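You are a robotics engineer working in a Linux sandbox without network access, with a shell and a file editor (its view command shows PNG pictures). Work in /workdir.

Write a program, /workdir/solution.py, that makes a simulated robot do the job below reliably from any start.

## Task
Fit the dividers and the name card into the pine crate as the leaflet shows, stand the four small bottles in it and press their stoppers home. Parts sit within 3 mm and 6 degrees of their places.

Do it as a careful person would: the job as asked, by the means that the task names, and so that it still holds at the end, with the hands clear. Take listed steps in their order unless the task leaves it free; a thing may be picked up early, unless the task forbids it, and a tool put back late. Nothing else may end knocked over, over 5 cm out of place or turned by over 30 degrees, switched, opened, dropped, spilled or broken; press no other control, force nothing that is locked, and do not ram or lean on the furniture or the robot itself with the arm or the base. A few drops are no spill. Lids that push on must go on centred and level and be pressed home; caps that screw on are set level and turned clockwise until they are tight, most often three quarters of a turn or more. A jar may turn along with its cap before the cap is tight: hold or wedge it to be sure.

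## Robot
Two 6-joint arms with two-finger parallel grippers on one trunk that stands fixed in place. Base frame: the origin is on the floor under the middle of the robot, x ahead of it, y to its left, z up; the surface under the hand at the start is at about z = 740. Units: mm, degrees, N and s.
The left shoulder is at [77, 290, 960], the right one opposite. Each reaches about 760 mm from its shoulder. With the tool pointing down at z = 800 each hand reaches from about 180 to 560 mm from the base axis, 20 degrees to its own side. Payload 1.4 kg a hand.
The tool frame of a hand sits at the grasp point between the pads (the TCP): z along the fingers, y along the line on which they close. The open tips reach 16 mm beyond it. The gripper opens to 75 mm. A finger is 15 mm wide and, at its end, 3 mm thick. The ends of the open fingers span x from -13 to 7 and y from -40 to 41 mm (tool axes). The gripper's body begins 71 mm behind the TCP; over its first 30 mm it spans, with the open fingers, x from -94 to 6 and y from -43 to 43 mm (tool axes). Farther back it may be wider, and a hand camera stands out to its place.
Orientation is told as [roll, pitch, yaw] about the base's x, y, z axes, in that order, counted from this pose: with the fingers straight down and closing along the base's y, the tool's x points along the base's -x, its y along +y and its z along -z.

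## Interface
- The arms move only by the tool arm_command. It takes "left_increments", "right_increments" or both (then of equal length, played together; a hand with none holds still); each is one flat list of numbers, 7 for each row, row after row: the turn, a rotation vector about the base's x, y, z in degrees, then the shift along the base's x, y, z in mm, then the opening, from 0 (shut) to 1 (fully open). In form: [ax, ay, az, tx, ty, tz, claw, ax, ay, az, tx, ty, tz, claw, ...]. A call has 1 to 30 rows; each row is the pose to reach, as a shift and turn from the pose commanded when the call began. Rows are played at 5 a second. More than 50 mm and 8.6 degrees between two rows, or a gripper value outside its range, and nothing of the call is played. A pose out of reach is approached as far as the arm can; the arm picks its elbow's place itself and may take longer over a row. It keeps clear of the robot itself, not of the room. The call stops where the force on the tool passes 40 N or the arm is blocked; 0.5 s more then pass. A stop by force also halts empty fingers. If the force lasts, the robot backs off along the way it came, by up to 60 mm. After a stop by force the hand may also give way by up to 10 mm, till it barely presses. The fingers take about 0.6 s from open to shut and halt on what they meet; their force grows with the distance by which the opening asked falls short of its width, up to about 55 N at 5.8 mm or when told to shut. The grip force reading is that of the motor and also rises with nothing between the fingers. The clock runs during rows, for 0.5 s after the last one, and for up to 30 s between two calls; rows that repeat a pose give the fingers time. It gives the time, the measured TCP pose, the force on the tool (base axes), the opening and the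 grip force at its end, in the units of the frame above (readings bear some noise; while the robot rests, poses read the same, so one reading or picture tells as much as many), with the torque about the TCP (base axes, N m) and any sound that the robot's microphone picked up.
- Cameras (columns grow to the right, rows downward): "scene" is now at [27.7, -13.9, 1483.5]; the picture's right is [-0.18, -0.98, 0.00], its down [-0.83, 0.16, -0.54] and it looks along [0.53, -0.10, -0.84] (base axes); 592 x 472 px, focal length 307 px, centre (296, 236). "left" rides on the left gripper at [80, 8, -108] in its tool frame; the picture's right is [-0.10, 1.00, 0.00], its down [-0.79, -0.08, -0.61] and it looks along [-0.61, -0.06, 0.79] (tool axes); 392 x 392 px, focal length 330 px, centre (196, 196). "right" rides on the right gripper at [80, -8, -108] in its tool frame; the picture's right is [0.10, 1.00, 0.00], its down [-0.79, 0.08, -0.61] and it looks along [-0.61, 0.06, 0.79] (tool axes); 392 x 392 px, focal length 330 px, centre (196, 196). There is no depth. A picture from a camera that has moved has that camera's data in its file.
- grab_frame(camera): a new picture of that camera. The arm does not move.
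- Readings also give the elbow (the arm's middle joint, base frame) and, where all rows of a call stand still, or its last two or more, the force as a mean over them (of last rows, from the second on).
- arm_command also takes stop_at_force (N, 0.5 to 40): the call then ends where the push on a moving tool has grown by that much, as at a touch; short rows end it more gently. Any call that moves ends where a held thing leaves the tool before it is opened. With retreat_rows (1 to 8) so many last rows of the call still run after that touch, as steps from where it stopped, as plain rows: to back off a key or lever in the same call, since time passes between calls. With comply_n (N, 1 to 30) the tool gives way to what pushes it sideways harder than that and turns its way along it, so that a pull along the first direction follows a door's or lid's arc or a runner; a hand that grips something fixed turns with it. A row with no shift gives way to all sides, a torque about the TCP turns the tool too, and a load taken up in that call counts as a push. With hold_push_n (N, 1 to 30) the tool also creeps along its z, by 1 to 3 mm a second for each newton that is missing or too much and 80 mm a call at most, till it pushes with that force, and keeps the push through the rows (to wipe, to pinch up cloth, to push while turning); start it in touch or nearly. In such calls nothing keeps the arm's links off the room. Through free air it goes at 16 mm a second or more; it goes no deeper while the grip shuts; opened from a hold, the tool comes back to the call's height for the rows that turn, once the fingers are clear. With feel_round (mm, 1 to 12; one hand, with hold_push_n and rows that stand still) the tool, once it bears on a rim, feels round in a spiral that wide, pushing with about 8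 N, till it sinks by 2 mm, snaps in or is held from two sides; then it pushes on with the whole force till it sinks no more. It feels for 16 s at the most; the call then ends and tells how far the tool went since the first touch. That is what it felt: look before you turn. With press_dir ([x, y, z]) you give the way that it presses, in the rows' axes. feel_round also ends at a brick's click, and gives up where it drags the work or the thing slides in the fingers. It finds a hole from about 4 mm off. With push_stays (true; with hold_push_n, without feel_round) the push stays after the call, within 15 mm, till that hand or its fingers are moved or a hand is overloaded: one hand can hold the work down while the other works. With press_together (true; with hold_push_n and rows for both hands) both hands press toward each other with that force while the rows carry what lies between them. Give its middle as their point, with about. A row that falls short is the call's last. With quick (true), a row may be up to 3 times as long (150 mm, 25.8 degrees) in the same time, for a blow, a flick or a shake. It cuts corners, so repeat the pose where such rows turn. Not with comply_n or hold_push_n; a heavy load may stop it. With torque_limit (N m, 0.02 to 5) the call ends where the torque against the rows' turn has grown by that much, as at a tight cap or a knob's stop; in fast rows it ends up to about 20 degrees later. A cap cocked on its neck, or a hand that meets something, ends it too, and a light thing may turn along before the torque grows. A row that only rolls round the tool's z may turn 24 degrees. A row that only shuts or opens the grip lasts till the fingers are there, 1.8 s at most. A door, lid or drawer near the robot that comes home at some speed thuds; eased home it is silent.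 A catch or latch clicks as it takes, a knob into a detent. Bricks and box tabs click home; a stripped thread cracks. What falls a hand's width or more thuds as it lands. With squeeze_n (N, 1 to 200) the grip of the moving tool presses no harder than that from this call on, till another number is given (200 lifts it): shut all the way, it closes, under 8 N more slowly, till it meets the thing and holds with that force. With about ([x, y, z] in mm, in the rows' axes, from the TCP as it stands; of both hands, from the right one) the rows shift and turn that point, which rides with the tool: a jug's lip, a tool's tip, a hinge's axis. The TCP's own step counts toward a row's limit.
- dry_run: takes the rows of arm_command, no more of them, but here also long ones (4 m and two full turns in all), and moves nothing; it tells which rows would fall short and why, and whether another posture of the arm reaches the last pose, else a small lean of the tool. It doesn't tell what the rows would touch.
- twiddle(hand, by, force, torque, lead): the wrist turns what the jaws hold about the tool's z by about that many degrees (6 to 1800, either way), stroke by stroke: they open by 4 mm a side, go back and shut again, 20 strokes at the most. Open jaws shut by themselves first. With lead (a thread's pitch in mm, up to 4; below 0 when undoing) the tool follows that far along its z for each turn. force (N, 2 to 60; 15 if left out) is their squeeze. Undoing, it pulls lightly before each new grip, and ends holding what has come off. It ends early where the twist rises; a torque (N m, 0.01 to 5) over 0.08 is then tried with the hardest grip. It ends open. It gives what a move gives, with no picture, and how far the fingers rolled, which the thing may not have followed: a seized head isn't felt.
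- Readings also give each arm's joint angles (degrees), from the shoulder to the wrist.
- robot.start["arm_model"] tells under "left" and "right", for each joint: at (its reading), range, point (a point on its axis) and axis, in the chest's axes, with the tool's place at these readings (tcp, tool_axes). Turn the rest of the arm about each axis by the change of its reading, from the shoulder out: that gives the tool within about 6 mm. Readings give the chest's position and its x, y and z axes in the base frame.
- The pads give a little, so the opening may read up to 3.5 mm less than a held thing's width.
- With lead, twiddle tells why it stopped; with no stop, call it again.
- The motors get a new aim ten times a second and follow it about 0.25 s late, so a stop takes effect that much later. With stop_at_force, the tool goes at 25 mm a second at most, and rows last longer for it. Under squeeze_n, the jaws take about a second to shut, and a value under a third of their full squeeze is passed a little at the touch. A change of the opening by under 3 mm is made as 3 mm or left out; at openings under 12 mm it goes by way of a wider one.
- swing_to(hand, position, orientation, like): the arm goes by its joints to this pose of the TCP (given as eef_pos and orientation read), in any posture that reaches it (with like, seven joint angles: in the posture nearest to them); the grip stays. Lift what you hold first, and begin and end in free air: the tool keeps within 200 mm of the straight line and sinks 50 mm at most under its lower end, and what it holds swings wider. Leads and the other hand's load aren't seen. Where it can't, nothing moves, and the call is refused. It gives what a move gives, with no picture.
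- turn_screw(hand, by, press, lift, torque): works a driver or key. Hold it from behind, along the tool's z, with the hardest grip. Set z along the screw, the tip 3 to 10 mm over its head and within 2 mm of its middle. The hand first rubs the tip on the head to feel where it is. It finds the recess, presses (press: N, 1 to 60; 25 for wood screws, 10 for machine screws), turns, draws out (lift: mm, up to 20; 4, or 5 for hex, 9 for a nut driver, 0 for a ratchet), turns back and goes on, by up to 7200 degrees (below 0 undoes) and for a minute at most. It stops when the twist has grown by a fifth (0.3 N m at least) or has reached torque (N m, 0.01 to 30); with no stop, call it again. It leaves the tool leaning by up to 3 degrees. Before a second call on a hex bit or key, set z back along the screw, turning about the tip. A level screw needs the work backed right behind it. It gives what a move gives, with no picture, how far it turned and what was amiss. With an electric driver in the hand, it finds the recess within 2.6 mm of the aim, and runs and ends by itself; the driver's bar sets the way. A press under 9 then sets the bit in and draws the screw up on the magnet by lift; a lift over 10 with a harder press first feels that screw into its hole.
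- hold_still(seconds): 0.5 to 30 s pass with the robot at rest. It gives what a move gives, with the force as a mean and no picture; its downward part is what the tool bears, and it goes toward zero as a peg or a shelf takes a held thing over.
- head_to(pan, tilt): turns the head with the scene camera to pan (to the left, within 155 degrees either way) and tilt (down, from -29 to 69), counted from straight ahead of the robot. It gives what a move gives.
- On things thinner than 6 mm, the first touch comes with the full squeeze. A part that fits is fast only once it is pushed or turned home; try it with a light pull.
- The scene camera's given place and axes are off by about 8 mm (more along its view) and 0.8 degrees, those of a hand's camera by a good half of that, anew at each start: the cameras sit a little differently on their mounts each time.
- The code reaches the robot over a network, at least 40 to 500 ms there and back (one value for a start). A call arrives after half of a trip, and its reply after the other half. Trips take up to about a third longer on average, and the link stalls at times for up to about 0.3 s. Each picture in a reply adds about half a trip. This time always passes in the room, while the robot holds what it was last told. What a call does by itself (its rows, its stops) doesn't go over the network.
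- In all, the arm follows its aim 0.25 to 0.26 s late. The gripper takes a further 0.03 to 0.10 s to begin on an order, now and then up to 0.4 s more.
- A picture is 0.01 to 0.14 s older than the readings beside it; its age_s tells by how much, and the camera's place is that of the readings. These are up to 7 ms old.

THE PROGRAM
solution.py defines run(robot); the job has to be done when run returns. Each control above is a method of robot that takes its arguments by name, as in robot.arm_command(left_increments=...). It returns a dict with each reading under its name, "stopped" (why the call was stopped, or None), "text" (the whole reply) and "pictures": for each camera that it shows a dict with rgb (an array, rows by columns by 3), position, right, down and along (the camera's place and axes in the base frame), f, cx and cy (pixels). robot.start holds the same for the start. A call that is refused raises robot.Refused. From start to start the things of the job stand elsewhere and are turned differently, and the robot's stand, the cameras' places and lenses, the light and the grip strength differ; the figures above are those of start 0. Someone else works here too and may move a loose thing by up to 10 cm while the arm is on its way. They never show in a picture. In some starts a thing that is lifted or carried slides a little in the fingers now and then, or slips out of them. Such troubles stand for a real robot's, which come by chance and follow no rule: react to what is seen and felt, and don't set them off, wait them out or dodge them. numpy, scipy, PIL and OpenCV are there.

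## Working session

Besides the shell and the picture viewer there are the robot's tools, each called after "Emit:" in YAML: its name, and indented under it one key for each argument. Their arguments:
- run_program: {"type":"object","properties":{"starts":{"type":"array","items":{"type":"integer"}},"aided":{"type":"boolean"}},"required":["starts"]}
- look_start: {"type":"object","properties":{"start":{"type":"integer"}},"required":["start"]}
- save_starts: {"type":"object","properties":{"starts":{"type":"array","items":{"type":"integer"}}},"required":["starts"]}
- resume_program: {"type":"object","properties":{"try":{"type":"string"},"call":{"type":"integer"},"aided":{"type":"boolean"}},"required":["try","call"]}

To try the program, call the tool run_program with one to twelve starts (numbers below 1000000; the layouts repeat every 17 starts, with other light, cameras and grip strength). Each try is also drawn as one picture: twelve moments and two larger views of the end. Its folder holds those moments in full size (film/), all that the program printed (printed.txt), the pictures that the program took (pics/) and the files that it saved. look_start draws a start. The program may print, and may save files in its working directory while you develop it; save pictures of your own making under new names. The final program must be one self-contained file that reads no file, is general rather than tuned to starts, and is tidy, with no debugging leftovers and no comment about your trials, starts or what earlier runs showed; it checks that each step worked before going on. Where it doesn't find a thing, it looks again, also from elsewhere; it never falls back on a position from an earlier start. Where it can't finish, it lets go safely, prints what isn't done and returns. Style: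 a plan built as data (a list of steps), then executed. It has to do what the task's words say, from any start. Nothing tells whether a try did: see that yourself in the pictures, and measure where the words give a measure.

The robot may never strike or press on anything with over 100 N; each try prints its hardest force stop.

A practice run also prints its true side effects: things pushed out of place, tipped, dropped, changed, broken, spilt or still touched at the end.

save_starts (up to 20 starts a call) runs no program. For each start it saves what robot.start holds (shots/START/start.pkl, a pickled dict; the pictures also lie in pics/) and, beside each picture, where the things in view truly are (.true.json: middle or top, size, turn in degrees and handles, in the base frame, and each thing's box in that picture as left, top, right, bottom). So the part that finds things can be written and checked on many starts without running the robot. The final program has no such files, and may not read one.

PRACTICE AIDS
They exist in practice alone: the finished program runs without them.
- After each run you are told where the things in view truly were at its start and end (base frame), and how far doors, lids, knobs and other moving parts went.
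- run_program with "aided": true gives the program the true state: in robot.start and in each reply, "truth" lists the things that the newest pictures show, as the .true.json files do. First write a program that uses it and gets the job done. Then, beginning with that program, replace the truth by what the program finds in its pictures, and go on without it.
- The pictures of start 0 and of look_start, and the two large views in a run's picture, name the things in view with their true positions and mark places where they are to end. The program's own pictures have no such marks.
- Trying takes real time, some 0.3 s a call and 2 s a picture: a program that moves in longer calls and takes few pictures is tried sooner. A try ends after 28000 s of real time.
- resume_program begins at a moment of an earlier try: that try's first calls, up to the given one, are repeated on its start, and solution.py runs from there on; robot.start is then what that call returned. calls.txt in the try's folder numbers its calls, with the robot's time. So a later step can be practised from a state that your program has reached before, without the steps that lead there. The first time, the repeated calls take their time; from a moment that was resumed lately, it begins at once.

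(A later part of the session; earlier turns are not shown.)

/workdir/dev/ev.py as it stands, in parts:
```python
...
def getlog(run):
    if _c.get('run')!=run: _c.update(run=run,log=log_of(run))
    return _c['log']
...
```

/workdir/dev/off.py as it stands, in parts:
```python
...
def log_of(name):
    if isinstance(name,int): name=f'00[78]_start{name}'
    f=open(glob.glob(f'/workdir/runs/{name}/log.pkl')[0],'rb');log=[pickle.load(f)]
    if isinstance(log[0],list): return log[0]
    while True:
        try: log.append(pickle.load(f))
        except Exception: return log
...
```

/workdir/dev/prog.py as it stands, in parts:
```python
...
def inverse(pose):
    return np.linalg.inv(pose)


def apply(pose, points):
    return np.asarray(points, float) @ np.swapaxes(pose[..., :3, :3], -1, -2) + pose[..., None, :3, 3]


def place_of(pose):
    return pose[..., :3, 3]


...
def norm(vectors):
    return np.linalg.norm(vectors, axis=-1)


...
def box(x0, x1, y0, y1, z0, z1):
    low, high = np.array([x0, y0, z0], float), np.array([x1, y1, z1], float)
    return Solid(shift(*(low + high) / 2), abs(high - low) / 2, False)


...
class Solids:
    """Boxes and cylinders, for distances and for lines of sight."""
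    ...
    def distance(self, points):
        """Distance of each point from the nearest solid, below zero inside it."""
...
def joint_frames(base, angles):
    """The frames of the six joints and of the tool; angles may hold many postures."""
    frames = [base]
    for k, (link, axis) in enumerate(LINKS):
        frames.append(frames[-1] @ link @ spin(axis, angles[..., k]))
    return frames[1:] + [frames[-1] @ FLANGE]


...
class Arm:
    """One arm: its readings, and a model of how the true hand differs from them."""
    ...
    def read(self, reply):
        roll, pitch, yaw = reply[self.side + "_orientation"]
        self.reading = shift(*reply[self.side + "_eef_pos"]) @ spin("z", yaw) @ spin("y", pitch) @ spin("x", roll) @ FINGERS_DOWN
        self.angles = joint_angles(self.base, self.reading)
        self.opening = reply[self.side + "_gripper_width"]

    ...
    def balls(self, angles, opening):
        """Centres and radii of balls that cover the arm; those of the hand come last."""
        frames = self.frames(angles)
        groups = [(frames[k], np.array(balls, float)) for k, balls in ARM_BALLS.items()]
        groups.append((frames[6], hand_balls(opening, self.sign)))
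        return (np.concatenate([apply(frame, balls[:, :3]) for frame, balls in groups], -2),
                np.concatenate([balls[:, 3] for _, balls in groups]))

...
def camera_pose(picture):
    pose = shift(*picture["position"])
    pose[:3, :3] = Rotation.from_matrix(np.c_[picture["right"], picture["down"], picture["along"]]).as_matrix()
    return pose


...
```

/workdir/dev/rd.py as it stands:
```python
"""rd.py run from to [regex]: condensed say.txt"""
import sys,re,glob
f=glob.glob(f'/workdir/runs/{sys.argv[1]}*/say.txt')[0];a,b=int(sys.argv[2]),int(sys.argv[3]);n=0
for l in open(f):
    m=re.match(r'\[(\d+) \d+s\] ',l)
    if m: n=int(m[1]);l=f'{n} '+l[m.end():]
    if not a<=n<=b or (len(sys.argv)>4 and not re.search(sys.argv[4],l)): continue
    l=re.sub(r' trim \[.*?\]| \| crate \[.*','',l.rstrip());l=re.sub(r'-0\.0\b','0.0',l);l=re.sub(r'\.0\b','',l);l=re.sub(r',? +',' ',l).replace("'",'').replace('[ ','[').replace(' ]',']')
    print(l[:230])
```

```bash
cd /workdir/dev; python3 - <<'E'
from ev import *
for run,i,side in (('012_start90',310,'right'),('012_start90',317,'right'),('012_start96',304,'left'),('012_start96',309,'left'),('012_start98',375,'right'),('012_start98',377,'right'),('012_start98',341,'left')):
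    log=getlog(run);a=Arm(side,log[0][2]);a.read(log[i][2])
    print(run,i,'camera',apply(a.reading,[(88,8*a.sign,-116)])[0])
b=Arm('right',log[0][2]);b.read(log[341][2]);print(b.angles,place_of(b.reading),b.opening,a.angles,a.opening)
a.errors*=0;b.errors*=0
A,ra=a.balls(a.angles,a.opening);B,rb=b.balls(b.angles,b.opening)
D=norm(A[:,None]-B)-ra[:,None]-rb;k=np.unravel_index(D.argmin(),D.shape);print(D.min(),k,A[k[0]],B[k[1]],ra[k[0]],rb[k[1]])
E
cd ..; python3 dev/rd.py 012_start98 325 380 | cut -c1-170 | head -50; ls runs/012_start98/film | head -20
```

```text
012_start90 310 camera [ 112.53 -300.19 1011.22]
012_start90 317 camera [ 124.44 -304.2  1003.36]
012_start96 304 camera [154.79 180.94 870.12]
012_start96 309 camera [156.59 181.14 868.62]
012_start98 375 camera [ 159.85 -312.74  870.02]
012_start98 377 camera [ 158.86 -311.35  867.44]
012_start98 341 camera [294.51  22.31 864.4 ]
[ 11.4   42.08 -23.14  69.24  42.76 -96.61] [ 495.3 -129.8  907.7] 74.8 [-50.25  41.41   0.76  18.07  -1.28  -1.78] 27.5
19.771681289737927 (np.int64(11), np.int64(66)) [ 384.19  -89.86 1004.51] [ 434.32 -136.26  986.  ] 36.0 15.0
325 look right 34 0.81 [73. -281. 103.]
331 gauge [bottle bottle bottle bottle crate] n [[72 103 0] [0 2 0] [20 65 0] [21 58 0] [112 97 0]] sup [0.79 0.07 0.84 0.86 0.95] x [[-0.1 0.1 0 -1.2 0.5 -1] [0 -0.1 0.1
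331 truth bottle [-29. -33. 103.] tilt 0 yaw 169 | err [-1.2 -0.5 0.] lean 0.1 yaw 39.6
331 truth bottle [30. 34. 103.] tilt 0 yaw -87 | err [-1.1 0. 0.] lean 0.1 yaw -0.4
331 truth bottle [31. -33. 103.] tilt 0 yaw 119 | err [-0.3 -0. -0.] lean 0.2 yaw -0.4
331 truth bottle [-30. 33. 103.] tilt 0 yaw 167 | err [-0.6 -0. 0.] lean 0.2 yaw -0.4
331 ===== put in the stopper of the back left bottle
331 plan stopper [385. -76. 764.] 0 left tilt 30 [-5. 0. 32.] lean 0 score 32 direct
334 gauge [stopper] n [[66]] sup [0.94] x [[-0.1 -0.1 0 0.3 -1.9 0.1]]
334 truth stopper [-105. -129. 15.] tilt 0 yaw 174 | err [0.4 -2.2 0.2] lean 0.2 yaw -0.4
336 gauge [stopper] n [[60 45]] sup [0.73] x [[0 0 0 -0.8 1.6 1]]
336 truth stopper [-105. -129. 15.] tilt 0 yaw 174 | err [-0.4 -0.5 1.3] lean 0.1 yaw -0.4
340 closed 27.5 lag [-0.77 0.25 0.11] off [-0.73 -0.29 -0.24 -0.69 0.77 0.49]
341 lifted 27.5 [-0.63 -0.07 -4.36]
342 gauge [stopper] n [[38]] sup [0.93] x [[0.1 -1.5 0 -0.3 0 0.7]]
342 truth stopper [-105. -130. 41.] tilt 0 yaw 174 | err [0.1 -1.1 0.5] lean 1.4 yaw -51.1
343 survey None []
344 look right 54 0.95 [-66. -264. 67.]
347 gauge [stopper bottle crate] n [[36 47] [105 102] [3 16]] sup [0.79 0.87 0.63] x [[0.2 0.2 0 0.6 -1.4 -0.5] [-0.1 -0.1 0.1 -1.5 1 -1.6] [0.1 0.3 0 0.3 0 -0.6] [0 0 0 
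347 truth stopper [27. 32. 229.] tilt 1 yaw -167 | err [-0.1 0.1 -0.8] lean 0.3 yaw -31.1
351 gauge [stopper bottle crate] calm n [[38 43] [107 94] [1 16]] sup [0.79 0.88 0.57] x [[0 0 0 0.2 0.6 -0.1] [0 -0.1 0 0.8 0 0.8] [-0.1 0 0 0 0 0] [0 0 0 0 0 0]]
351 truth stopper [29. 35. 218.] tilt 1 yaw -167 | err [-0. -0.4 -1.] lean 0.1 yaw -31.3
351 aim [[-0.6 0.3 -1.5]] lag [-0.65 -0.21 -1.45]
352 pass lag [0.09 0.18 -0.4] (0 0)
353 land lag [-0.3 -0.11 -0.43]
353 release lag [-0.3 -0.11 -0.43]
358 gauge [stopper bottle crate] n [[55 56] [85 75] [3 16]] sup [0.9 0.76 0.63] x [[0 0 0 -1.1 -0.7 0.8] [-0.1 -0.1 0 0 -0.3 0.8] [0.8 -0.4 0 0.5 0.2 -1.8] [0 0 0 0.1 0 0
358 truth stopper [30. 34. 197.] tilt 0 yaw -167 | err [-0.6 -0.1 -0.8] lean 1 yaw -31.2
358 truth bottle [30. 34. 103.] tilt 0 yaw -87 | err [-0.9 0. 0.] lean 0.2 yaw -0.4
358 ===== press home the stopper of the back left bottle
362 HEARD snap
362 press 12 lag [-2.13 -0.53 -1.59] snap
364 ===== put in the stopper of the back right bottle
364 plan stopper [347. -163. 764.] 0 left tilt 35 [-5. 0. 31.] lean 0 score 32 direct
368 gauge [stopper] n [[6]] sup [0.08] x [[0 0 0 3.1 -1.2 1.4]]
368 truth stopper [-94. -269. 13.] tilt 71 yaw 27 | err [-49.4 52. 2.1] lean 0 yaw -0.4
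368 survey left [(array([408. -387. 740.]) 0 0.65)]
368 TROUBLE the stopper is not where it was seen
368 ===== put in the stopper of the back right bottle
371 survey None []
371 survey None [(array([406. -384. 740.]) 0 1) (array([338. -263. 749.]) 0 1)]
371 plan stopper [338. -263. 764.] 0 right tilt 35 [-5. 0. 31.] lean 0 score 31 direct
374 gauge [stopper] n [[58]] sup [0.78] x [[-0.2 -0.1 0 3.4 -2.2 0.1]]
374 truth stopper [-153. -317. 15.] tilt 0 yaw -45 | err [4. -1.7 0.2] lean 0.2 yaw -0.4
379 gauge [stopper] n [[54 55]] sup [0.74] x [[-0.3 -0.2 0 0.2 -0.2 0.1]]
379 truth stopper [-153. -317. 15.] tilt 0 yaw -45 | err [4.1 -1.8 0.2] lean 0.6 yaw -0.4
00_0s.png
01_70s.png
02_160s.png
03_290s.png
04_464s.png
05_549s.png
06_627s.png
07_721s.png
08_906s.png
09_955s.png
10_1012s.png
11_1084s.png
```

View /workdir/runs/012_start98/film/08_906s.png

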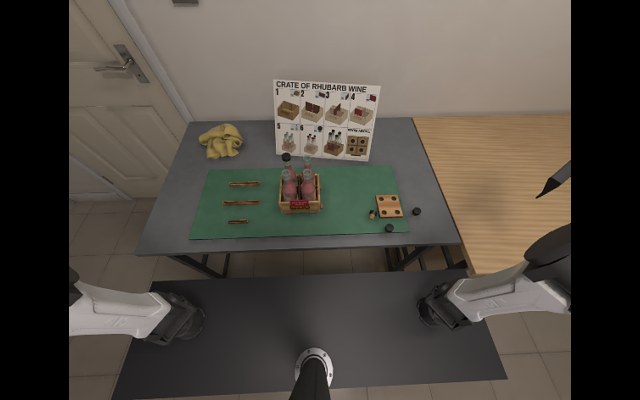

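```bash
cd /workdir; cat src/g_grasps.py src/h_survey.py
```

```text
# ---------------------------------------------------------------------- choosing grasps

Grip = namedtuple("Grip", "pose width opening cost seats")  # pose: the part's in the tool frame; seats: fit for the last move
Grasp = namedtuple("Grasp", "arm grip pick place score")
STANDOFF, LIFT = 55.0, 30.0
AT_EASE = 14.0  # the score from which a grasp is taken without looking for another way


def grip_at(point, heading, tilt, pinch, *details):
    """Fingers that lean forward by tilt and meet the part's point at pinch mm beyond the TCP."""
    tool = shift(*point) @ spin("z", heading) @ spin("y", -tilt) @ FINGERS_DOWN @ shift(1.0, 0, -pinch)
    return Grip(inverse(tool), *details)


@functools.lru_cache(None)
def grips_of(shape):
    if shape is BOTTLE:
        return ([grip_at((0, 0, 179), 0, tilt, 2, 2 * COLLAR_RADIUS, 52, abs(tilt - 25) / 12, True) for tilt in range(5, 61, 5)]
                + [grip_at((0, 0, 80), 0, tilt, 4, 51, WIDEST, 6, False) for tilt in range(50, 76, 5)])
    if shape is STOPPER:
        return ([grip_at((0, 0, 25.5), 0, tilt, 8, 2 * CAP_RADIUS, 50, abs(tilt - 25) / 10, True) for tilt in range(10, 61, 5)]
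                + [grip_at((0, 0, 25), 0, tilt, 8, 2 * CAP_RADIUS, 50, 4, False) for tilt in (-60, -45, -30, -15, 0, 75, 90)]
                + [grip_at((0, 0, 8), 0, side * tilt, 10, 2 * CORK_RADIUS, 44, 5, False) for side in (1, -1) for tilt in (120, 135, 150, 165)])
    offsets, depth = ((0, 12, -12), 1) if shape is CARD else ((30, -30, -42), 5)
    return [grip_at((0, -side * offset, shape.height - depth), 90 * side, tilt, 0, 2 * shape.solids[0].half[0], 30,
                    abs(tilt) / 8 + (abs(offset) > 40), True)
            for side in (1, -1) for offset in offsets for tilt in (-20, -10, 0, 10, 20, 30, 40, 45, 50, 55)]


def equivalents(shape, pose, taking):
    """The poses that the part may as well be said to have, and their costs."""
    turns = np.arange(0, 360, 10) if shape in NAMES else np.array([0] if shape is CARD or taking else [0, 180])
    poses = pose @ spin("z", turns)
    return poses, 25 * abs(poses[:, 2, 1])


def rate_grips(room, thing, pose, rise, taking, grips=()):
    """For each arm and grip: how well it takes the part from, or brings it to, this pose, and at which equivalent pose.

    To take a plate that stands far off, the hand may be turned against it; that jams it far less about the upright.
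    """
    grips, screens = grips or grips_of(thing.shape), Solids(room.solids([thing]))
    poses, costs = equivalents(thing.shape, pose, taking)
    scores, best = np.full((2, len(grips)), -np.inf), np.zeros((2, len(grips), 4, 4))
    for (i, arm), (k, grip) in itertools.product(enumerate(room.arms), enumerate(grips)):
        tools = poses @ inverse(grip.pose)
        steep = tools[:, 2, 2] < -0.3
        if not steep.any() or thing.shape is BOTTLE and grip.seats and lean_of(pose) > 45:
            continue
        tools, ease = tools[steep], -costs[steep]
        stations = np.stack([tools, tools @ shift(z=-STANDOFF), shift(z=rise) @ tools], 1)
        if taking:
            ease -= 12 * screens.hide(thing.middle, place_of(stations[:, 1] @ arm.mount))
        if taking and thing.shape not in NAMES:
            stations = within_reach(arm, stations)
            ease -= turn_of(stations[:, 0] @ inverse(tools)) ** 2 @ (1, 1, 0.12)
        angles = arm.solve(stations)
        room_left, elbow = joint_room(angles).min(1), angles[..., 2].min(1)
        ease += 1.5 * np.minimum(room_left, 8) - abs(angles[:, 0, 4:]).sum(1) / 40 - np.maximum(-38 - elbow, 0) / 3
        tried = [n for n in np.argsort(-np.nan_to_num(ease, nan=-1e3))[:14] if room_left[n] > 2 and elbow[n] > STRETCHED]
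        if tried:
            gaps = room.clearance(arm, angles[tried].reshape(-1, 6), grip.opening, [thing], alone=True).reshape(-1, 3).min(1)
            rating = np.where(gaps > 1.5, ease[tried] + 4 * np.sqrt(gaps.clip(0, 25)), -np.inf)
            scores[i, k], best[i, k] = rating.max() - grip.cost, poses[steep][tried[np.argmax(rating)]]
    return scores, best


def best_grasp(room, thing, source, target, seating):
    """The best arm and grip among those rated for both ends."""
    grips = grips_of(thing.shape)
    both = np.minimum(source[0], target[0]) + 0.3 * np.maximum(source[0], target[0])
    both[:, [seating and not grip.seats for grip in grips]] = -np.inf
    i, k = np.unravel_index(np.argmax(both), both.shape)
    return Grasp(room.arms[i], grips[k], source[1][i, k], target[1][i, k], both[i, k])


def free_spots(room, thing, count):
    """Places on the board with room around them."""
    points = places(room, 15.0)
    local = apply(inverse(room.board), points)
    points = points[(abs(local[:, :2]) < BOARD_SOLID.half[:2] - 35).all(1) & (local[:, 1] < -150 - 40 * (thing.shape is BOTTLE))]
    block = Solid(room.board @ STOPPER_BLOCK.pose, STOPPER_BLOCK.half, False)
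    gaps = Solids(room.solids([thing]) + [block]).distance(points + 15 * UP)
    return points[peaks(points, np.where(gaps > 42, gaps.clip(0, 90) - abs(points[:, 1]) / 30, 0), 55, count)]


def plan_relay(room, thing, target):
    """The best grasp that brings a part to a free spot from which it gets to its rated target, if it has one."""
    source = rate_grips(room, thing, thing.pose, LIFT, True)
    rests = [shift(*spot) for spot in free_spots(room, thing, 8)]
    if thing.shape is STOPPER and lean_of(thing.pose) > 45:
        rests += [spot @ shift(z=2) @ lying(STOPPER, heading, 95) for spot in rests[:4] for heading in range(0, 360, 30)]
    grasps = []
    for rest in rests:
        rated = rate_grips(room, thing, rest, LIFT, False)
        grasp = best_grasp(room, thing, source, rated, False)
        if target and np.isfinite(grasp.score):
            if lean_of(rest) > 45:
                rated = rate_grips(room, thing, at_rest(room, thing.shape, rest), LIFT, True)
            onward = best_grasp(room, thing, rated, target, True).score
            grasp = grasp._replace(score=min(grasp.score, max(onward, -20 - lean_of(rest) / 10)))
        grasps.append(grasp)
    return max(grasps, key=lambda grasp: grasp.score, default=Grasp(*[None] * 4, -np.inf))


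def at_rest(room, shape, pose):
    """How a bottle or stopper that is let go in this pose comes to stand or lie."""
    upright = lean_of(pose) < 30
    point = apply(pose, [(0, 0, 0 if upright else shape.height / 2)])
    place = shift(*point[0, :2], room.ground(point)[0])
    return place if upright else place @ lying(shape, np.degrees(np.arctan2(pose[1, 2], pose[0, 2])))


# ------------------------------------------------------------- calibrating and measuring

HEAD_POSES = [(-2, 58), (-10, 55), (6, 61)]
HAND_PLAY, HEAD_PLAY = np.repeat([0.5, 3.0], 3), np.repeat([0.05, 1.0], 3)
RIM_POINTS = np.array([(x, y, RIM_Z + 1) for x in (-60, 0, 60) for y in (-70, 0, 70)])


def landmarks(shape, pose):
    """Points just outside a part that an observer should see."""
    half = shape.solids[0].half
    sides = [(0, -1), (0, 1)] + [(-1, 0), (1, 0)] * shape.solids[0].round
    return apply(pose, [(*(half[:2] * side), z) for side in sides for z in np.array([0, 0.4, 0.7]) * shape.height])


class Surveyor(Rig):
    """Finds the things, calibrates the arms, and measures where a part is."""

    def __init__(self, robot):
        super().__init__(robot)
        self.crate, self.beginnings = None, 0
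        self.lost = []  # places where a thing was missed

    def calibrated(self):
        return all(arm.tint is not None for arm in self.arms)

    def start(self):
        """Clear the view, map the table and calibrate both hands."""
        for arm in self.arms:
            if not self.beginnings:
                parked = PARKED * (arm.sign, 1, 1, 1, 1, 1)
                self.follow(arm, [arm.angles, np.r_[arm.angles[0], parked[1:]], parked])
        pan, tilt = HEAD_POSES[self.beginnings % len(HEAD_POSES)]
        self.beginnings += 1
        self.command("head_to", pan=pan, tilt=tilt)
        self.head_error = np.eye(4)
        self.room.board, self.head_error = anchor(self.overview())
        self.crate = Thing("crate", CRATE, self.room.board)
        self.room.things = [self.crate] + [Thing(name, shape, self.room.board @ shift(*spot)) for name, shape, spot in RACKS]
        self.survey(self.overview(), BOTTLE, STOPPER)
        for arm in self.arms:
            self.calibrate(arm)
            self.park(arm)

    def calibrate(self, arm):
        """Look at the crate from several postures, and fit the camera's mount and the arm's errors."""
        arm.mount, arm.sightings, views = fit_mount(arm.rated_mount, [self.view(arm)]), [], []
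        while len(views) < 7 and (len(views) < 4 or len(arm.sightings) < 4):
            postures, shown = self.room.viewpoints(arm, apply(self.crate.pose, RIM_POINTS), (230, 340), [self.crate])
            if (shown > 0.7).sum() < 10:
                postures, shown = self.room.viewpoints(arm, apply(self.crate.pose, RIM_POINTS), (320, 450), [self.crate])
            postures = postures[shown >= min(0.75, shown.max(initial=0) - 0.1)]
            if not len(postures):
                break
            novelty = norm(postures[:, None] - [view.angles for view in views]).clip(0, 70).min(1) if views else 0
            self.travel(arm, postures[np.argmax(novelty - 0.02 * sweep(postures, arm.angles))])
            views.append(self.view(arm))
            arm.mount = fit_mount(arm.rated_mount, views)
            for _ in range(2):
                sightings = [self.sight(view, wide=len(arm.sightings) < 2) for view in views]
                best = max(support for support, _ in sightings)
                arm.sightings = [sighting for support, sighting in sightings if support > max(0.62, best - 0.14)]
                if arm.sightings:
                    arm.calibrate()
        say('cal', arm.side, np.array([s for s, _ in sightings]))
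        if len(arm.sightings) < 2:
            raise Trouble(f"the {arm.side} hand's camera could not make out the crate")
        for view in views:
            view.pose = arm.tool(view.angles) @ arm.mount
        arm.tint = board_tint(views, self.room)

    def sight(self, view, wide):
        """The camera's pose by the crate in its picture, with the support for it."""
        view.mask_fingers()
        camera = view.arm.tool(view.angles) @ view.arm.mount
        spread = np.repeat([2.5, 12], 3) * (1 if wide else 0.5)
        term = Term(view, CRATE, lambda x: (moved(camera, x), self.crate.pose), self.room.solids([self.crate]))
        best = max(fit([term], spread, 10, slide(term, spread, 70 if wide else 40)), fit([term], spread, 20 if wide else 10),
                   fit([term], spread, 4), key=lambda f: f.count[0])
        weight = np.linalg.cholesky(np.linalg.inv(best.covariance + np.diag(np.repeat([0.2, 0.7], 3) ** 2))).T
        return best.support[0] * (best.count[0] > 70), (view.angles, moved(camera, best.x), weight)

    def all_of(self, shape):
        return [thing for thing in self.room.things if thing.shape is shape]

    def loose(self, shape):
        return [thing for thing in self.all_of(shape) if not thing.seat and all(arm.held is not thing for arm in self.arms)]

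    def survey(self, view, *shapes):
        """Bring the loose bottles or stoppers up to date with a picture. Gives the places of doubtful finds.

        Those that the robot hides stay as they are, and a standing bottle is not given up for one that seems to lie.
        """
        SAVE("survey", self, view, shapes)
        room, doubtful = self.room, []
        tint = view.arm.tint if view.arm else board_tint([view], room)
        for shape in shapes:
            unconfirmed = [thing for thing in self.loose(shape) if view.shows(landmarks(shape, thing.pose), Solids([])).all()]
            known = [thing for thing in room.things if thing not in unconfirmed and (shape is STOPPER or thing.shape is not STOPPER)]
            finds = (find_bottles if shape is BOTTLE else find_stoppers)(view, tint, room, known)
            seen = [Thing(NAMES[shape], shape, find.pose, 6) for find in finds if shape is BOTTLE or self.trusted(view, find)]
            doubtful += [place_of(find.pose) for find in finds if shape is STOPPER and not self.trusted(view, find)]
            say('survey', view.arm and view.arm.side, [(np.round(place_of(f.pose)), round(lean_of(f.pose)), round(f.score, 2)) for f in finds])
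            for new in sorted(seen, key=lambda new: min((norm(new.middle - old.middle) for old in unconfirmed), default=0)):
                alike = [old for old in unconfirmed if shape is STOPPER or lean_of(new.pose) < lean_of(old.pose) + 45]
                old = min(alike, key=lambda old: norm(new.middle - old.middle), default=None)
                apart, complete = norm(new.middle - old.middle) if old else np.inf, len(self.all_of(shape)) == 4
                if apart < (130 if complete else 25):
                    unconfirmed.remove(old)
                    if apart > (10 if shape is BOTTLE else 25) or view.arm:
                        old.pose, old.doubt = new.pose, new.doubt
                        say('updated', old.name, round(apart))
                elif not complete:
                    room.things.append(new)
        return doubtful

    def trusted(self, view, find):
        """Whether a stopper that was found needs no closer look."""
        if view.arm:
            return find.score > 0.7
        return find.score > 0.85 and all(norm((place_of(find.pose) - place)[:2]) > 20 for place in self.lost)

    def search(self, shape, count=4, within=np.inf):
        """Look for bottles or stoppers, within this far of the crate, until so many are known.

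        The head looks first; then the hands do, first where the head is unsure or blind or a thing was missed.
        """
        for arm in self.arms:
            self.park(arm)
        view = self.overview()
        doubtful = self.survey(view, shape)
        points = places(self.room, 25.0, place_of(self.crate.pose), within) + 20 * UP
        chances = np.where(view.shows(points, Solids(self.room.solids())), 1.0, 5.0)
        chances *= (Solids(self.room.solids()).distance(points) > 12) * np.where(points[:, 1] < self.room.board[1, 3] + 100, 1, 0.1)
        for place in self.lost[-2:]:
            chances[norm((points - place)[:, :2]) < 115] += 8
        for place in doubtful:
            chances[np.argmin(norm(points - place))] += 100 * (norm(points - place).min() < 40)
        near = norm(points[:, None] - points) < 75
        for _ in range(14):
            if len(self.all_of(shape)) >= count or (near @ chances).max() < 5:
                return
            patch = near[np.argmax(near @ chances)] & (chances > 0)
            target = points[patch][np.argsort(-chances[patch])[:3 if chances[patch].max() > 50 else 20]]
            for arm in sorted(self.arms, key=lambda arm: norm(target.mean(0) - place_of(arm.base))):
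                if self.look_at(arm, target, (220, 330), elevation=60):
                    view = self.view(arm)
                    self.survey(view, shape)
                    chances[view.shows(points, Solids(self.room.solids(grown=True))) & (norm(points - place_of(view.pose)) < 380)] *= 0.1
                    break
            chances[patch] *= 0.5

    def look_at(self, arm, points, distances, without=(), eyes=(), elevation=38):
        """Bring a hand's camera to where it sees these points, from another side than these eyes. Tells whether it could."""
        middle, choices = points.mean(0), []
        for limits in (distances, (distances[1], 450)):
            postures, shown = self.room.viewpoints(arm, points, limits, without)
            rays = place_of(arm.tool(postures) @ arm.mount) - middle
            crossing = np.min([norm(np.cross(unit(rays), unit(eye - middle))) for eye in eyes], 0) if len(eyes) else 0
            slant = abs(np.degrees(np.arcsin(unit(rays)[:, 2])) - elevation)
            ratings = 4 * shown + crossing - slant / 50 - norm(rays) / 300 - sweep(postures, arm.angles) / 2000
            choices += list(zip(ratings, shown, postures))
            if shown.max(initial=0) > 0.8:
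                break
        for _, shown, posture in sorted(choices, key=lambda choice: -choice[0])[:4]:
            path = self.room.route(arm, posture) if shown > 0.3 else None
            if path is not None:
                say('look', arm.side, len(choices), round(shown, 2), (place_of(arm.tool(posture) @ arm.mount) - middle).round())
                self.set_fingers(arm, WIDEST)
                self.follow(arm, path)
                arm.nudge = np.eye(4)
                return True
        return False

    def gauge(self, views, subjects, reach, by_crate=True, steady=False):
        """Fit things (each with its spread) to pictures and adopt the result. Tells whether the first was made out.

        By the crate, the cameras' poses are fitted too; else the things are placed as the one hand sees them.
        Steady: the last result is changed only a little, unless the pictures clearly ask for more.
        """
        SAVE("gauge", self, views, subjects, reach, by_crate, steady)
        spreads = {**{view: HAND_PLAY if view.arm else HEAD_PLAY for view in views if by_crate}, **subjects}
        keys, spread = list(spreads), np.concatenate(list(spreads.values()))
        mounts = {view: view.arm.tool(view.angles) if view.arm else view.pose for view in views}
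        latest = {view.arm: view for view in views if view.arm}
        holders = {arm.held: arm for arm in self.arms}
        tools = {arm: arm.tool() for arm in self.arms}

        def share(key, x):
            return x.reshape(-1, 6)[keys.index(key)] if key in spreads else np.zeros(6)

        def camera(view, x):
            return moved(mounts[view], share(view, x)) @ (view.arm.mount if view.arm else np.eye(4))

        def pose(thing, x):
            arm = holders.get(thing)
            if arm:
                return moved(tools[arm], share(latest.get(arm), x)) @ motion(share(thing, x)) @ arm.grip
            return moved(thing.pose, share(thing, x))

        def term(view, thing):
            screens = [s for other in self.room.things if other is not thing for s in other.solids(pose(other, 0 * spread))]
            return Term(view, thing.shape, lambda x: (camera(view, x), pose(thing, x)), screens + self.room.fixtures())

        shown = list(subjects) + [self.crate] * by_crate
        terms = [term(view, thing) for thing in shown for view in views]
        result = max(fit(terms, spread, reach / 2), fit(terms, spread, 1.6, snap(terms, spread, reach)), key=lambda f: sum(f.count))
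        if steady:
            calm = fit(terms, spread / 4, 1.6)
            result = calm if sum(calm.count[:len(views)]) > 0.9 * sum(result.count[:len(views)]) else result
        counts = np.reshape(result.count, (len(shown), -1))
        supports = counts.sum(1) / (counts / np.reshape(result.support, counts.shape).clip(0.01)).sum(1).clip(30)
        say('gauge', [t.name for t in shown], 'calm' * (steady and result is calm), 'n', counts.tolist(), 'sup', supports, 'x', result.x.reshape(-1, 6).round(1).tolist())
        DEBUG(views, [(t.shape, t.poses(result.x), t.screens, t.view) for t in terms])
        if supports[0] < 0.45:
            return False
        for thing, support in zip(subjects, supports):
            if support >= 0.45:
                thing.pose = pose(thing, result.x)
                if thing in holders:
                    holders[thing].grip = motion(share(thing, result.x)) @ holders[thing].grip
        for arm, view in latest.items():
            arm.nudge = about(place_of(mounts[view]), share(view, result.x)) @ arm.nudge
        return True


def fit_mount(mount, views):
    """The camera's pose on its hand, by the fingers in its pictures."""
    terms = []
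    for view in views:
        bare = View(view.picture, np.eye(4))
        bare.free[int(0.78 * len(bare.free)):] = 0
        terms.append(Term(bare, Fingers(view.opening), lambda x: (moved(mount, x), np.eye(4)), []))
    spread = np.array([0.25, 0.25, 0.25, 4.2, 2.6, 4.8])
    fits = [fit(terms, spread, 3), fit(terms, spread, 10), fit(terms, spread, 5, slide(terms[-1], spread, 30))]
    return moved(mount, max(fits, key=lambda f: sum(f.support)).x)
```

```bash
cd /workdir/dev; python3 - <<'E'
from ev import *
log=getlog('012_start98')
i=[i for i,(n,k,o) in enumerate(log) if n=='grab_frame' and k['camera']=='scene'][0]
p=log[i][2]['pictures']['scene']
im=cv2.resize(np.clip(p['rgb']*1.6,0,255).astype(np.uint8),None,fx=2,fy=2,interpolation=cv2.INTER_CUBIC)
C=camera_pose(p)
def px(P):
    q=apply(inverse(C),P);return ((q[:,:2]/q[:,2:]*p['f']+(p['cx'],p['cy']))*2).astype(int)
for z,col in ((893,(255,255,0)),):
  for x in (120,140):
    for u in px([(x,y,z) for y in range(-400,401,20)]): cv2.circle(im,tuple(u),1,col,-1)
  for s in (1,-1):
    for u in px([(60+40*np.cos(a),300*s+40*np.sin(a),z) for a in np.arange(0,6.3,.3)]): cv2.circle(im,tuple(u),1,col,-1)
cv2.imwrite('/workdir/v/s.png',im[440:,:,::-1])
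# closest approach of the camera ball to the platform / shoulder in calls that were fine
best=[]
for d in sorted(glob.glob('/workdir/runs/01[012]*')):
    run=os.path.basename(d);log=log_of(run)
    A={h:Arm(h,log[0][2]) for h in ('left','right')}
    for i,(n,k,o) in enumerate(log):
        if n!='arm_command': continue
        if any('out of reach' in key for key in o): break
        for h,a in A.items():
            if h+'_increments' in k:
                a.read(o);c=apply(a.reading,[(88,8*a.sign,-116)])[0]
                F=joint_frames(a.base,a.angles)
                best.append((Solids([box(-250,120,-400,400,300,893)]).distance(c[None])[0],norm(c-place_of(F[1])),run,i,c.round()))
for b in sorted(best,key=lambda b:b[0])[:60:6]: print(b)
print()
for b in sorted(best,key=lambda b:b[1])[:60:6]: print(b)
E
```

```text
(np.float64(28.82684084578628), np.float64(150.423452416895), '012_start96', 302, array([149., 181., 884.]))
(np.float64(61.12566309998642), np.float64(191.98194475372497), '012_start94', 542, array([ 155., -450.,  854.]))
(np.float64(63.439376181868596), np.float64(302.949908769909), '012_start88', 157, array([183.,  23., 856.]))
(np.float64(71.87143682196856), np.float64(116.89204330100209), '011_start74', 588, array([165., 213., 949.]))
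(np.float64(81.18006594438229), np.float64(245.3636708678752), '012_start97', 386, array([201.,  85., 901.]))
(np.float64(85.84508267587772), np.float64(169.03530267827094), '012_start97', 528, array([187., 160., 947.]))
(np.float64(87.46729954811316), np.float64(110.3849716030069), '012_start94', 647, array([188., 319., 948.]))
(np.float64(94.51820941645273), np.float64(189.85468528369202), '012_start88', 351, array([172., 124., 972.]))
(np.float64(95.94525566885777), np.float64(113.49235868609176), '011_start74', 529, array([ 189., -331.,  960.]))
(np.float64(98.62313340390908), np.float64(82.40870431267822), '010_start60', 298, array([ 157., -318.,  984.]))

(np.float64(98.76467864849262), np.float64(68.4783927955627), '012_start94', 265, array([ 140., -315.,  990.]))
(np.float64(86.14493343577469), np.float64(76.86226857924481), '011_start77', 185, array([ 153., -321.,  972.]))
(np.float64(98.53039593407087), np.float64(82.43534579912188), '010_start60', 297, array([ 157., -318.,  984.]))
(np.float64(100.56058200811027), np.float64(83.27905887561185), '010_start60', 295, array([ 157., -318.,  986.]))
(np.float64(143.11772540835244), np.float64(94.07154982225349), '010_start60', 304, array([ 133., -319., 1035.]))
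(np.float64(114.06474716563132), np.float64(102.35657968011606), '011_start68', 418, array([ 176., -314.,  992.]))
(np.float64(39.52631831901111), np.float64(108.68020422411486), '011_start74', 422, array([145., 213., 923.]))
(np.float64(110.91607289649554), np.float64(111.15229605331105), '011_start82', 189, array([ 188., -317.,  981.]))
(np.float64(71.87143682196856), np.float64(116.89204330100209), '011_start74', 588, array([165., 213., 949.]))
(np.float64(128.13259784177149), np.float64(123.61545035628212), '010_start51', 341, array([ 197., -318.,  995.]))
```

View /workdir/v/s.png

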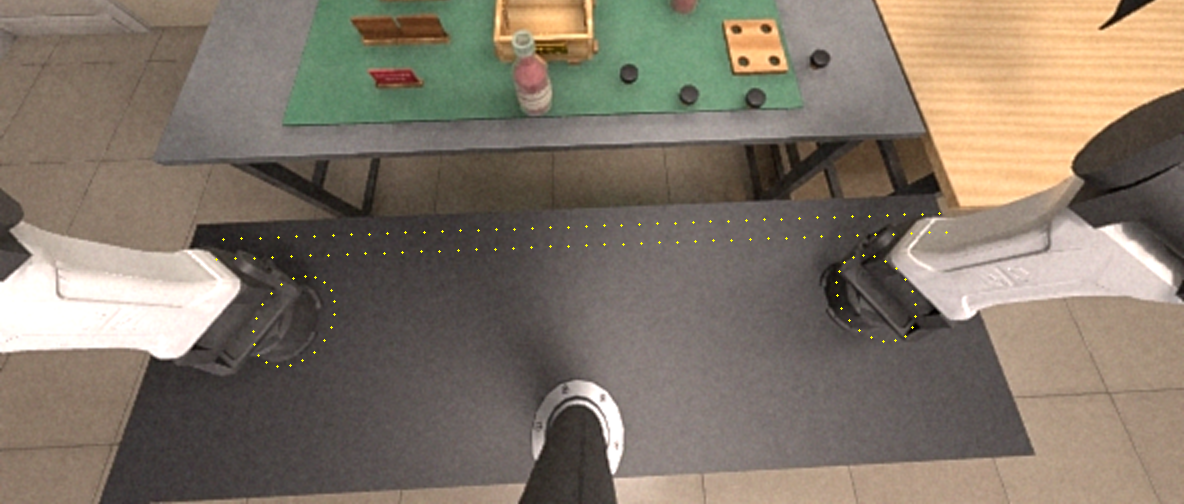

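```bash
cd /workdir; cat src/i_job.py | head -260
```

```text
# ------------------------------------------------------------------------ handling parts

Seat = namedtuple("Seat", "name shape pose legs")  # pose: in the crate's frame
Leg = namedtuple("Leg", "action point")  # a stage of the way in; point: the part's offset from its seat
# How far (three turns, three shifts) a part may be from where it is thought to be
STANDING_PLAY, RACK_PLAY, LYING_PLAY = (0.7, 0.7, 0.1, 8, 8, 4), (0.7, 2, 1.5, 5, 5, 3), (3, 3, 8, 8, 8, 4)
GRIP_PLAY, SEATED_PLAY = (1.5, 3, 1.5, 3, 0.8, 3), (1, 1, 0.7, 2, 2, 2.5)
FLOOR_PLAY, HOST_PLAY = (0.2, 0.2, 0.1, 2.5, 2.5, 0.2), (0.2, 0.2, 0.1, 0.5, 0.5, 0.2)
TOLERANCE, LEAN_TOLERANCE = 2.6, 5.0  # what the job allows, less the error of measuring
FINE = 1.5  # how near its place a bottle is brought before the job goes on
FEELING = [(0, 0), (0, 1.2), (0, -1.2), (1.2, 0), (-1.2, 0)]  # sideways offsets tried in turn at an edge
PRESSING = (12, 20, 27, 33)  # rising forces on a stopper


def corners_of(shape):
    """The points of a part that lead the way into its seat."""
    half = shape.solids[0].half
    return np.array([(0, 0, 0)] if shape.solids[0].round else [(0, -half[1], 0), (0, half[1], 0)])


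def emptied(arm):
    """Whether the fingers have lost what they held."""
    return arm.opening < 0.3 * arm.held.grasp.grip.width


class Job(Surveyor):
    """Takes the parts and brings them to their seats."""

    def __init__(self, robot):
        super().__init__(robot)
        self.scouted = self.unchanged = False  # the crate's surroundings were searched; nothing was touched since the review

    def occupant(self, seat):
        return next((thing for thing in self.room.things if thing.seat == seat.name), None)

    def host(self, seat):
        """What the seat belongs to: for a stopper the bottle, else the crate."""
        if seat.shape is not STOPPER:
            return self.crate
        return min(self.all_of(BOTTLE), key=lambda thing: norm(place_of(thing.pose) - place_of(self.crate.pose @ seat.pose)))

    def place(self, seat):
        return self.host(seat).pose @ (shift(z=BOTTLE_HEIGHT - CORK_LENGTH) if seat.shape is STOPPER else seat.pose)

    def offset(self, seat):
        """The way from the seat's part to where it should be."""
        return apply(self.place(seat), [(0, 0, seat.shape.height / 2)])[0] - self.occupant(seat).middle

    def fitted(self, seat):
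        """Whether the seat's part was seen to sit right. A bottle is left alone while its stopper is loose."""
        thing = self.occupant(seat)
        if not thing or thing.doubt:
            return False
        if seat.shape is STOPPER:
            return thing.snapped or norm(self.offset(seat)) < 2 * TOLERANCE
        if any(s.seat and not s.snapped and norm((s.middle - thing.middle)[:2]) < 20 for s in self.all_of(STOPPER)):
            return True
        return norm(self.offset(seat)) < TOLERANCE and lean_of(inverse(self.place(seat)) @ thing.pose) < LEAN_TOLERANCE

    def pressed(self, seat):
        return bool(self.occupant(seat)) and self.occupant(seat).snapped

    def reviewed(self, *_):
        return self.unchanged

    def cleared(self):
        return all(self.parked(arm) and not arm.held for arm in self.arms)

    def cramped(self):
        """The loose stoppers that would be hard to get at beside a crate full of bottles."""
        near = [stopper for stopper in self.loose(STOPPER) if norm(stopper.middle - place_of(self.crate.pose)) < 150]
        self.room.things.append(Thing("bottles", FOUR_BOTTLES, self.crate.pose))
        cramped = [stopper for stopper in near if rate_grips(self.room, stopper, stopper.pose, LIFT, True)[0].max() < AT_EASE + 6]
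        self.room.things.pop()
        return cramped

    def stoppers_at_hand(self):
        too_late = any(bottle.seat for bottle in self.all_of(BOTTLE))
        return too_late or (self.scouted or len(self.all_of(STOPPER)) == 4) and not self.cramped()

    def free_stoppers(self):
        """Move those stoppers aside that stand too near the crate."""
        if len(self.all_of(STOPPER)) < 4:
            self.search(STOPPER, within=160)
        self.scouted = True
        for stopper in self.cramped():
            grasp = plan_relay(self.room, stopper, None)
            if np.isfinite(grasp.score):
                say('plan', 'stopper', stopper.middle.round(), 0, grasp.arm.side, 'tilt', round(lean_of(grasp.grip.pose @ spin('x', 180))), 0, 'lean', 0, 'score', round(grasp.score), (place_of(grasp.place).round(), 0))
                self.take(stopper, grasp, LIFT)
                self.set_down(grasp.arm, grasp.place)

    def fit_part(self, seat):
        """Bring a part to the seat and measure how it sits. One that seems to sit badly gets a second look first."""
        thing = self.occupant(seat)
        if thing:
            self.inspect(seat, self.arms)
            if thing.doubt:
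                self.forget(thing)
                raise Trouble(f"the {thing.name} is not in its seat")
        if not thing or seat.shape is not BOTTLE and not self.fitted(seat):
            arm = self.fetch(seat)
            self.insert(arm, seat)
            self.inspect(seat, [arm] if seat.shape is BOTTLE else [])
        allowance = np.zeros(3)
        for _ in range(4):
            if seat.shape is BOTTLE and not self.occupant(seat).doubt and norm(self.offset(seat)) > FINE:
                self.inspect(seat, [self.adjust(seat, self.offset(seat) + allowance)])
                allowance += 0.5 * self.offset(seat)

    def fetch(self, seat):
        """Get a part for the seat into a hand, by way of a free spot if need be. Gives that arm."""
        for arm in self.arms:
            if arm.held:
                self.check_grip(arm)
                return arm
        for _ in range(6):
            thing, grasp, direct = self.choose(seat)
            self.take(thing, grasp, seat.legs[0].point[2] + 8 if thing.seat else LIFT)
            self.survey(self.overview(), BOTTLE)
            if direct:
                return grasp.arm
            self.set_down(grasp.arm, grasp.place)
        raise Trouble("no part came within reach")

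    def choose(self, seat):
        """The thing to move next for this seat, its grasp, and whether that leads to the seat itself."""
        room, shape = self.room, seat.shape
        if shape is BOTTLE and len(self.all_of(shape)) < 4 or shape is STOPPER and not (self.loose(shape) or self.occupant(seat)):
            self.search(shape, 4 if shape is BOTTLE else len(self.all_of(shape)) + 1)
        front = place_of(self.crate.pose) - 130 * X
        things = [self.occupant(seat)] if self.occupant(seat) else self.loose(shape)
        options = []
        for thing in sorted(things, key=lambda thing: 10 * lean_of(thing.pose) + norm(place_of(thing.pose) - front)):
            rise = seat.legs[0].point[2] + 10
            source = rate_grips(room, thing, thing.pose, rise if thing.seat else LIFT, not thing.seat)
            target = rate_grips(room, thing, self.place(seat), rise, False)
            grasp = best_grasp(room, thing, source, target, True)
            options.append((grasp.score + 10 + 10 * thing.moves, thing, grasp, True, target))
            if grasp.score > AT_EASE:
                break
        if options and grasp.score <= AT_EASE:
            for _, thing, _, _, target in [option for option in options if shape in NAMES and not option[1].seat]:
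                relay = plan_relay(room, thing, target)
                options.append((relay.score, thing, relay, False, None))
            for bottle in self.loose(BOTTLE):
                if shape not in NAMES and norm(bottle.middle - place_of(self.place(seat))) < 190 and not bottle.moves:
                    relay = plan_relay(room, bottle, None)
                    options.append((min(relay.score, AT_EASE) - norm(bottle.middle - front) / 100, bottle, relay, False, None))
        score, thing, grasp, direct, _ = max(options, key=lambda option: option[0], default=(-np.inf, *[None] * 4))
        if not np.isfinite(score):
            raise Trouble("found no part that could be brought there")
        say('plan', thing.name, thing.middle.round(), round(lean_of(thing.pose)), grasp.arm.side, 'tilt', round(lean_of(grasp.grip.pose @ spin('x', 180))), place_of(inverse(grasp.grip.pose)).round(), 'lean', round(lean_of(grasp.pick)), 'score', round(grasp.score), 'direct' if direct else (place_of(grasp.place).round(), round(lean_of(grasp.place))))
        return thing, grasp, direct

    def take(self, thing, grasp, lift):
        """Close in on the part under the eye of the hand's camera, grip it and lift it."""
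        arm, grip = grasp.arm, grasp.grip
        relation = inverse(thing.pose) @ grasp.pick @ inverse(grip.pose)
        play = RACK_PLAY if thing.shape not in NAMES else LYING_PLAY if 45 < lean_of(thing.pose) < 135 else STANDING_PLAY
        arm.nudge = np.eye(4)

        def station(back):
            return within_reach(arm, thing.pose @ relation @ shift(z=-back))

        self.set_fingers(arm, grip.opening)
        self.travel(arm, arm.solve(station(STANDOFF)))
        views = []
        for reach, back in ((14, 22), (4, 0)):
            views.append(self.view(arm))
            self.confirm(thing, views, reach)
            self.settle(arm, station(back), within=1.2 + back / 5, shake=1)
        self.set_fingers(arm, 0, rows=8, squeeze=FULL_SQUEEZE if thing.shape in NAMES else LIGHT_SQUEEZE)
        say('closed', arm.opening, 'lag', self.lag(arm), 'off', difference(inverse(arm.tool()) @ thing.pose, inverse(relation)))
        if not 0.3 * grip.width < arm.opening < grip.width + 6:
            raise Trouble(f"the fingers missed the {thing.name}")
        thing.grasp, thing.moves, thing.doubt = grasp._replace(pick=thing.pose @ relation @ grip.pose), thing.moves + 1, 1
        thing.origin, self.unchanged = thing.origin if thing.seat else thing.pose, False
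        arm.held, arm.grip = thing, grip.pose.copy()
        arm.grip[:3, 3] += (place_of(inverse(arm.tool()) @ thing.pose) - place_of(inverse(relation))) * (1, 0, 1)
        arm.weight = BOTTLE_WEIGHT * (thing.shape is BOTTLE)
        self.glide(arm, [within_reach(arm, shift(z=lift) @ arm.tool(arm.goal))], pitch=3, shake=1, calm=0.7)
        say('lifted', arm.opening, self.lag(arm))
        if self.lag(arm)[2] < -13:
            self.lower(arm)
            raise Trouble(f"the {thing.name} is stuck")
        self.set_fingers(arm, 0)
        self.check_grip(arm)

    def confirm(self, thing, views, reach):
        """Measure the part that a hand closes in on; give it up if it should show and does not."""
        view, screens = views[-1], self.room.solids([thing])
        play = RACK_PLAY if thing.shape not in NAMES else LYING_PLAY if 45 < lean_of(thing.pose) < 135 else STANDING_PLAY
        found = self.gauge(views, {thing: play}, reach, by_crate=False)
        TRUTH(self, thing)
        if thing.shape is STOPPER:
            if Solids(screens).hide(place_of(view.pose), thing.middle[None])[0]:
                return
            found = found and weigh_stopper(view, view.arm.tint, thing.pose, 2, screens).score > 0.35
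        if found:
            return
        thing.doubt = 4
        if not thing.seat:
            self.forget(thing)
        if thing.shape is STOPPER:
            self.survey(view, STOPPER)
        raise Trouble(f"the {thing.name} is not where it was seen")

    def check_grip(self, arm):
        """Make sure that the hand has its part, and see how it holds it."""
        if emptied(arm):
            raise Trouble(f"the {arm.held.name} slipped out")
        self.gauge([self.view(arm)], {arm.held: GRIP_PLAY}, 6, by_crate=False)
        TRUTH(self, arm.held)

    def forget(self, thing):
        """Give up a part that is not at its place. Bottles and stoppers are searched for; a plate may be in its rack."""
        self.lost.append(thing.middle)
        thing.seat, thing.pose = None, thing.origin
        if thing.shape in NAMES:
            self.room.things.remove(thing)

    def insert(self, arm, seat):
        """Carry the held part over its seat and lead it in along the seat's legs, while the other hand watches."""
        thing, host, observer = arm.held, self.host(seat), self.room.other(arm)
        relation = inverse(host.pose) @ thing.grasp.place
        hover = np.add(seat.legs[0].point, 10 * UP)

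        def goal(point):
            return host.pose @ shift(*point) @ relation

        thing.seat = None
        self.travel(arm, arm.solve(goal(hover) @ inverse(arm.grip)))
        thing.seat, self.heard, eyes = seat.name, "", []
        tool = goal((0, 0, 0)) @ inverse(arm.grip)
        arm.claim = list(arm.solve(np.array([tool, tool @ shift(z=-STANDOFF)])))
        for tries_left in (2, 1, 0):
            self.watch(observer, seat, arm.tool() @ arm.grip, eyes + [place_of(arm.tool() @ arm.mount)])
            eyes.append(place_of(observer.tool() @ observer.mount))
            try:
                self.measure(arm, seat, steady=False)
                for leg in seat.legs:
                    leg.action(self, arm, seat, functools.partial(goal, leg.point))
                break
            except Trouble as trouble:
                say('RETRY', trouble)
                if emptied(arm):
                    raise
                rise = place_of(goal(hover))[2] - place_of(arm.tool(arm.goal) @ arm.grip)[2]
                self.glide(arm, [within_reach(arm, shift(z=rise) @ arm.tool(arm.goal))], pitch=5, shake=1)
                if not tries_left:
                    thing.seat = None
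                    raise
        self.release(arm)
        thing.snapped, arm.claim = "snap" in self.heard, []

    def adjust(self, seat, correction):
        """Lift a bottle just off the floor and set it down again, shifted by this much. Gives the arm."""
```

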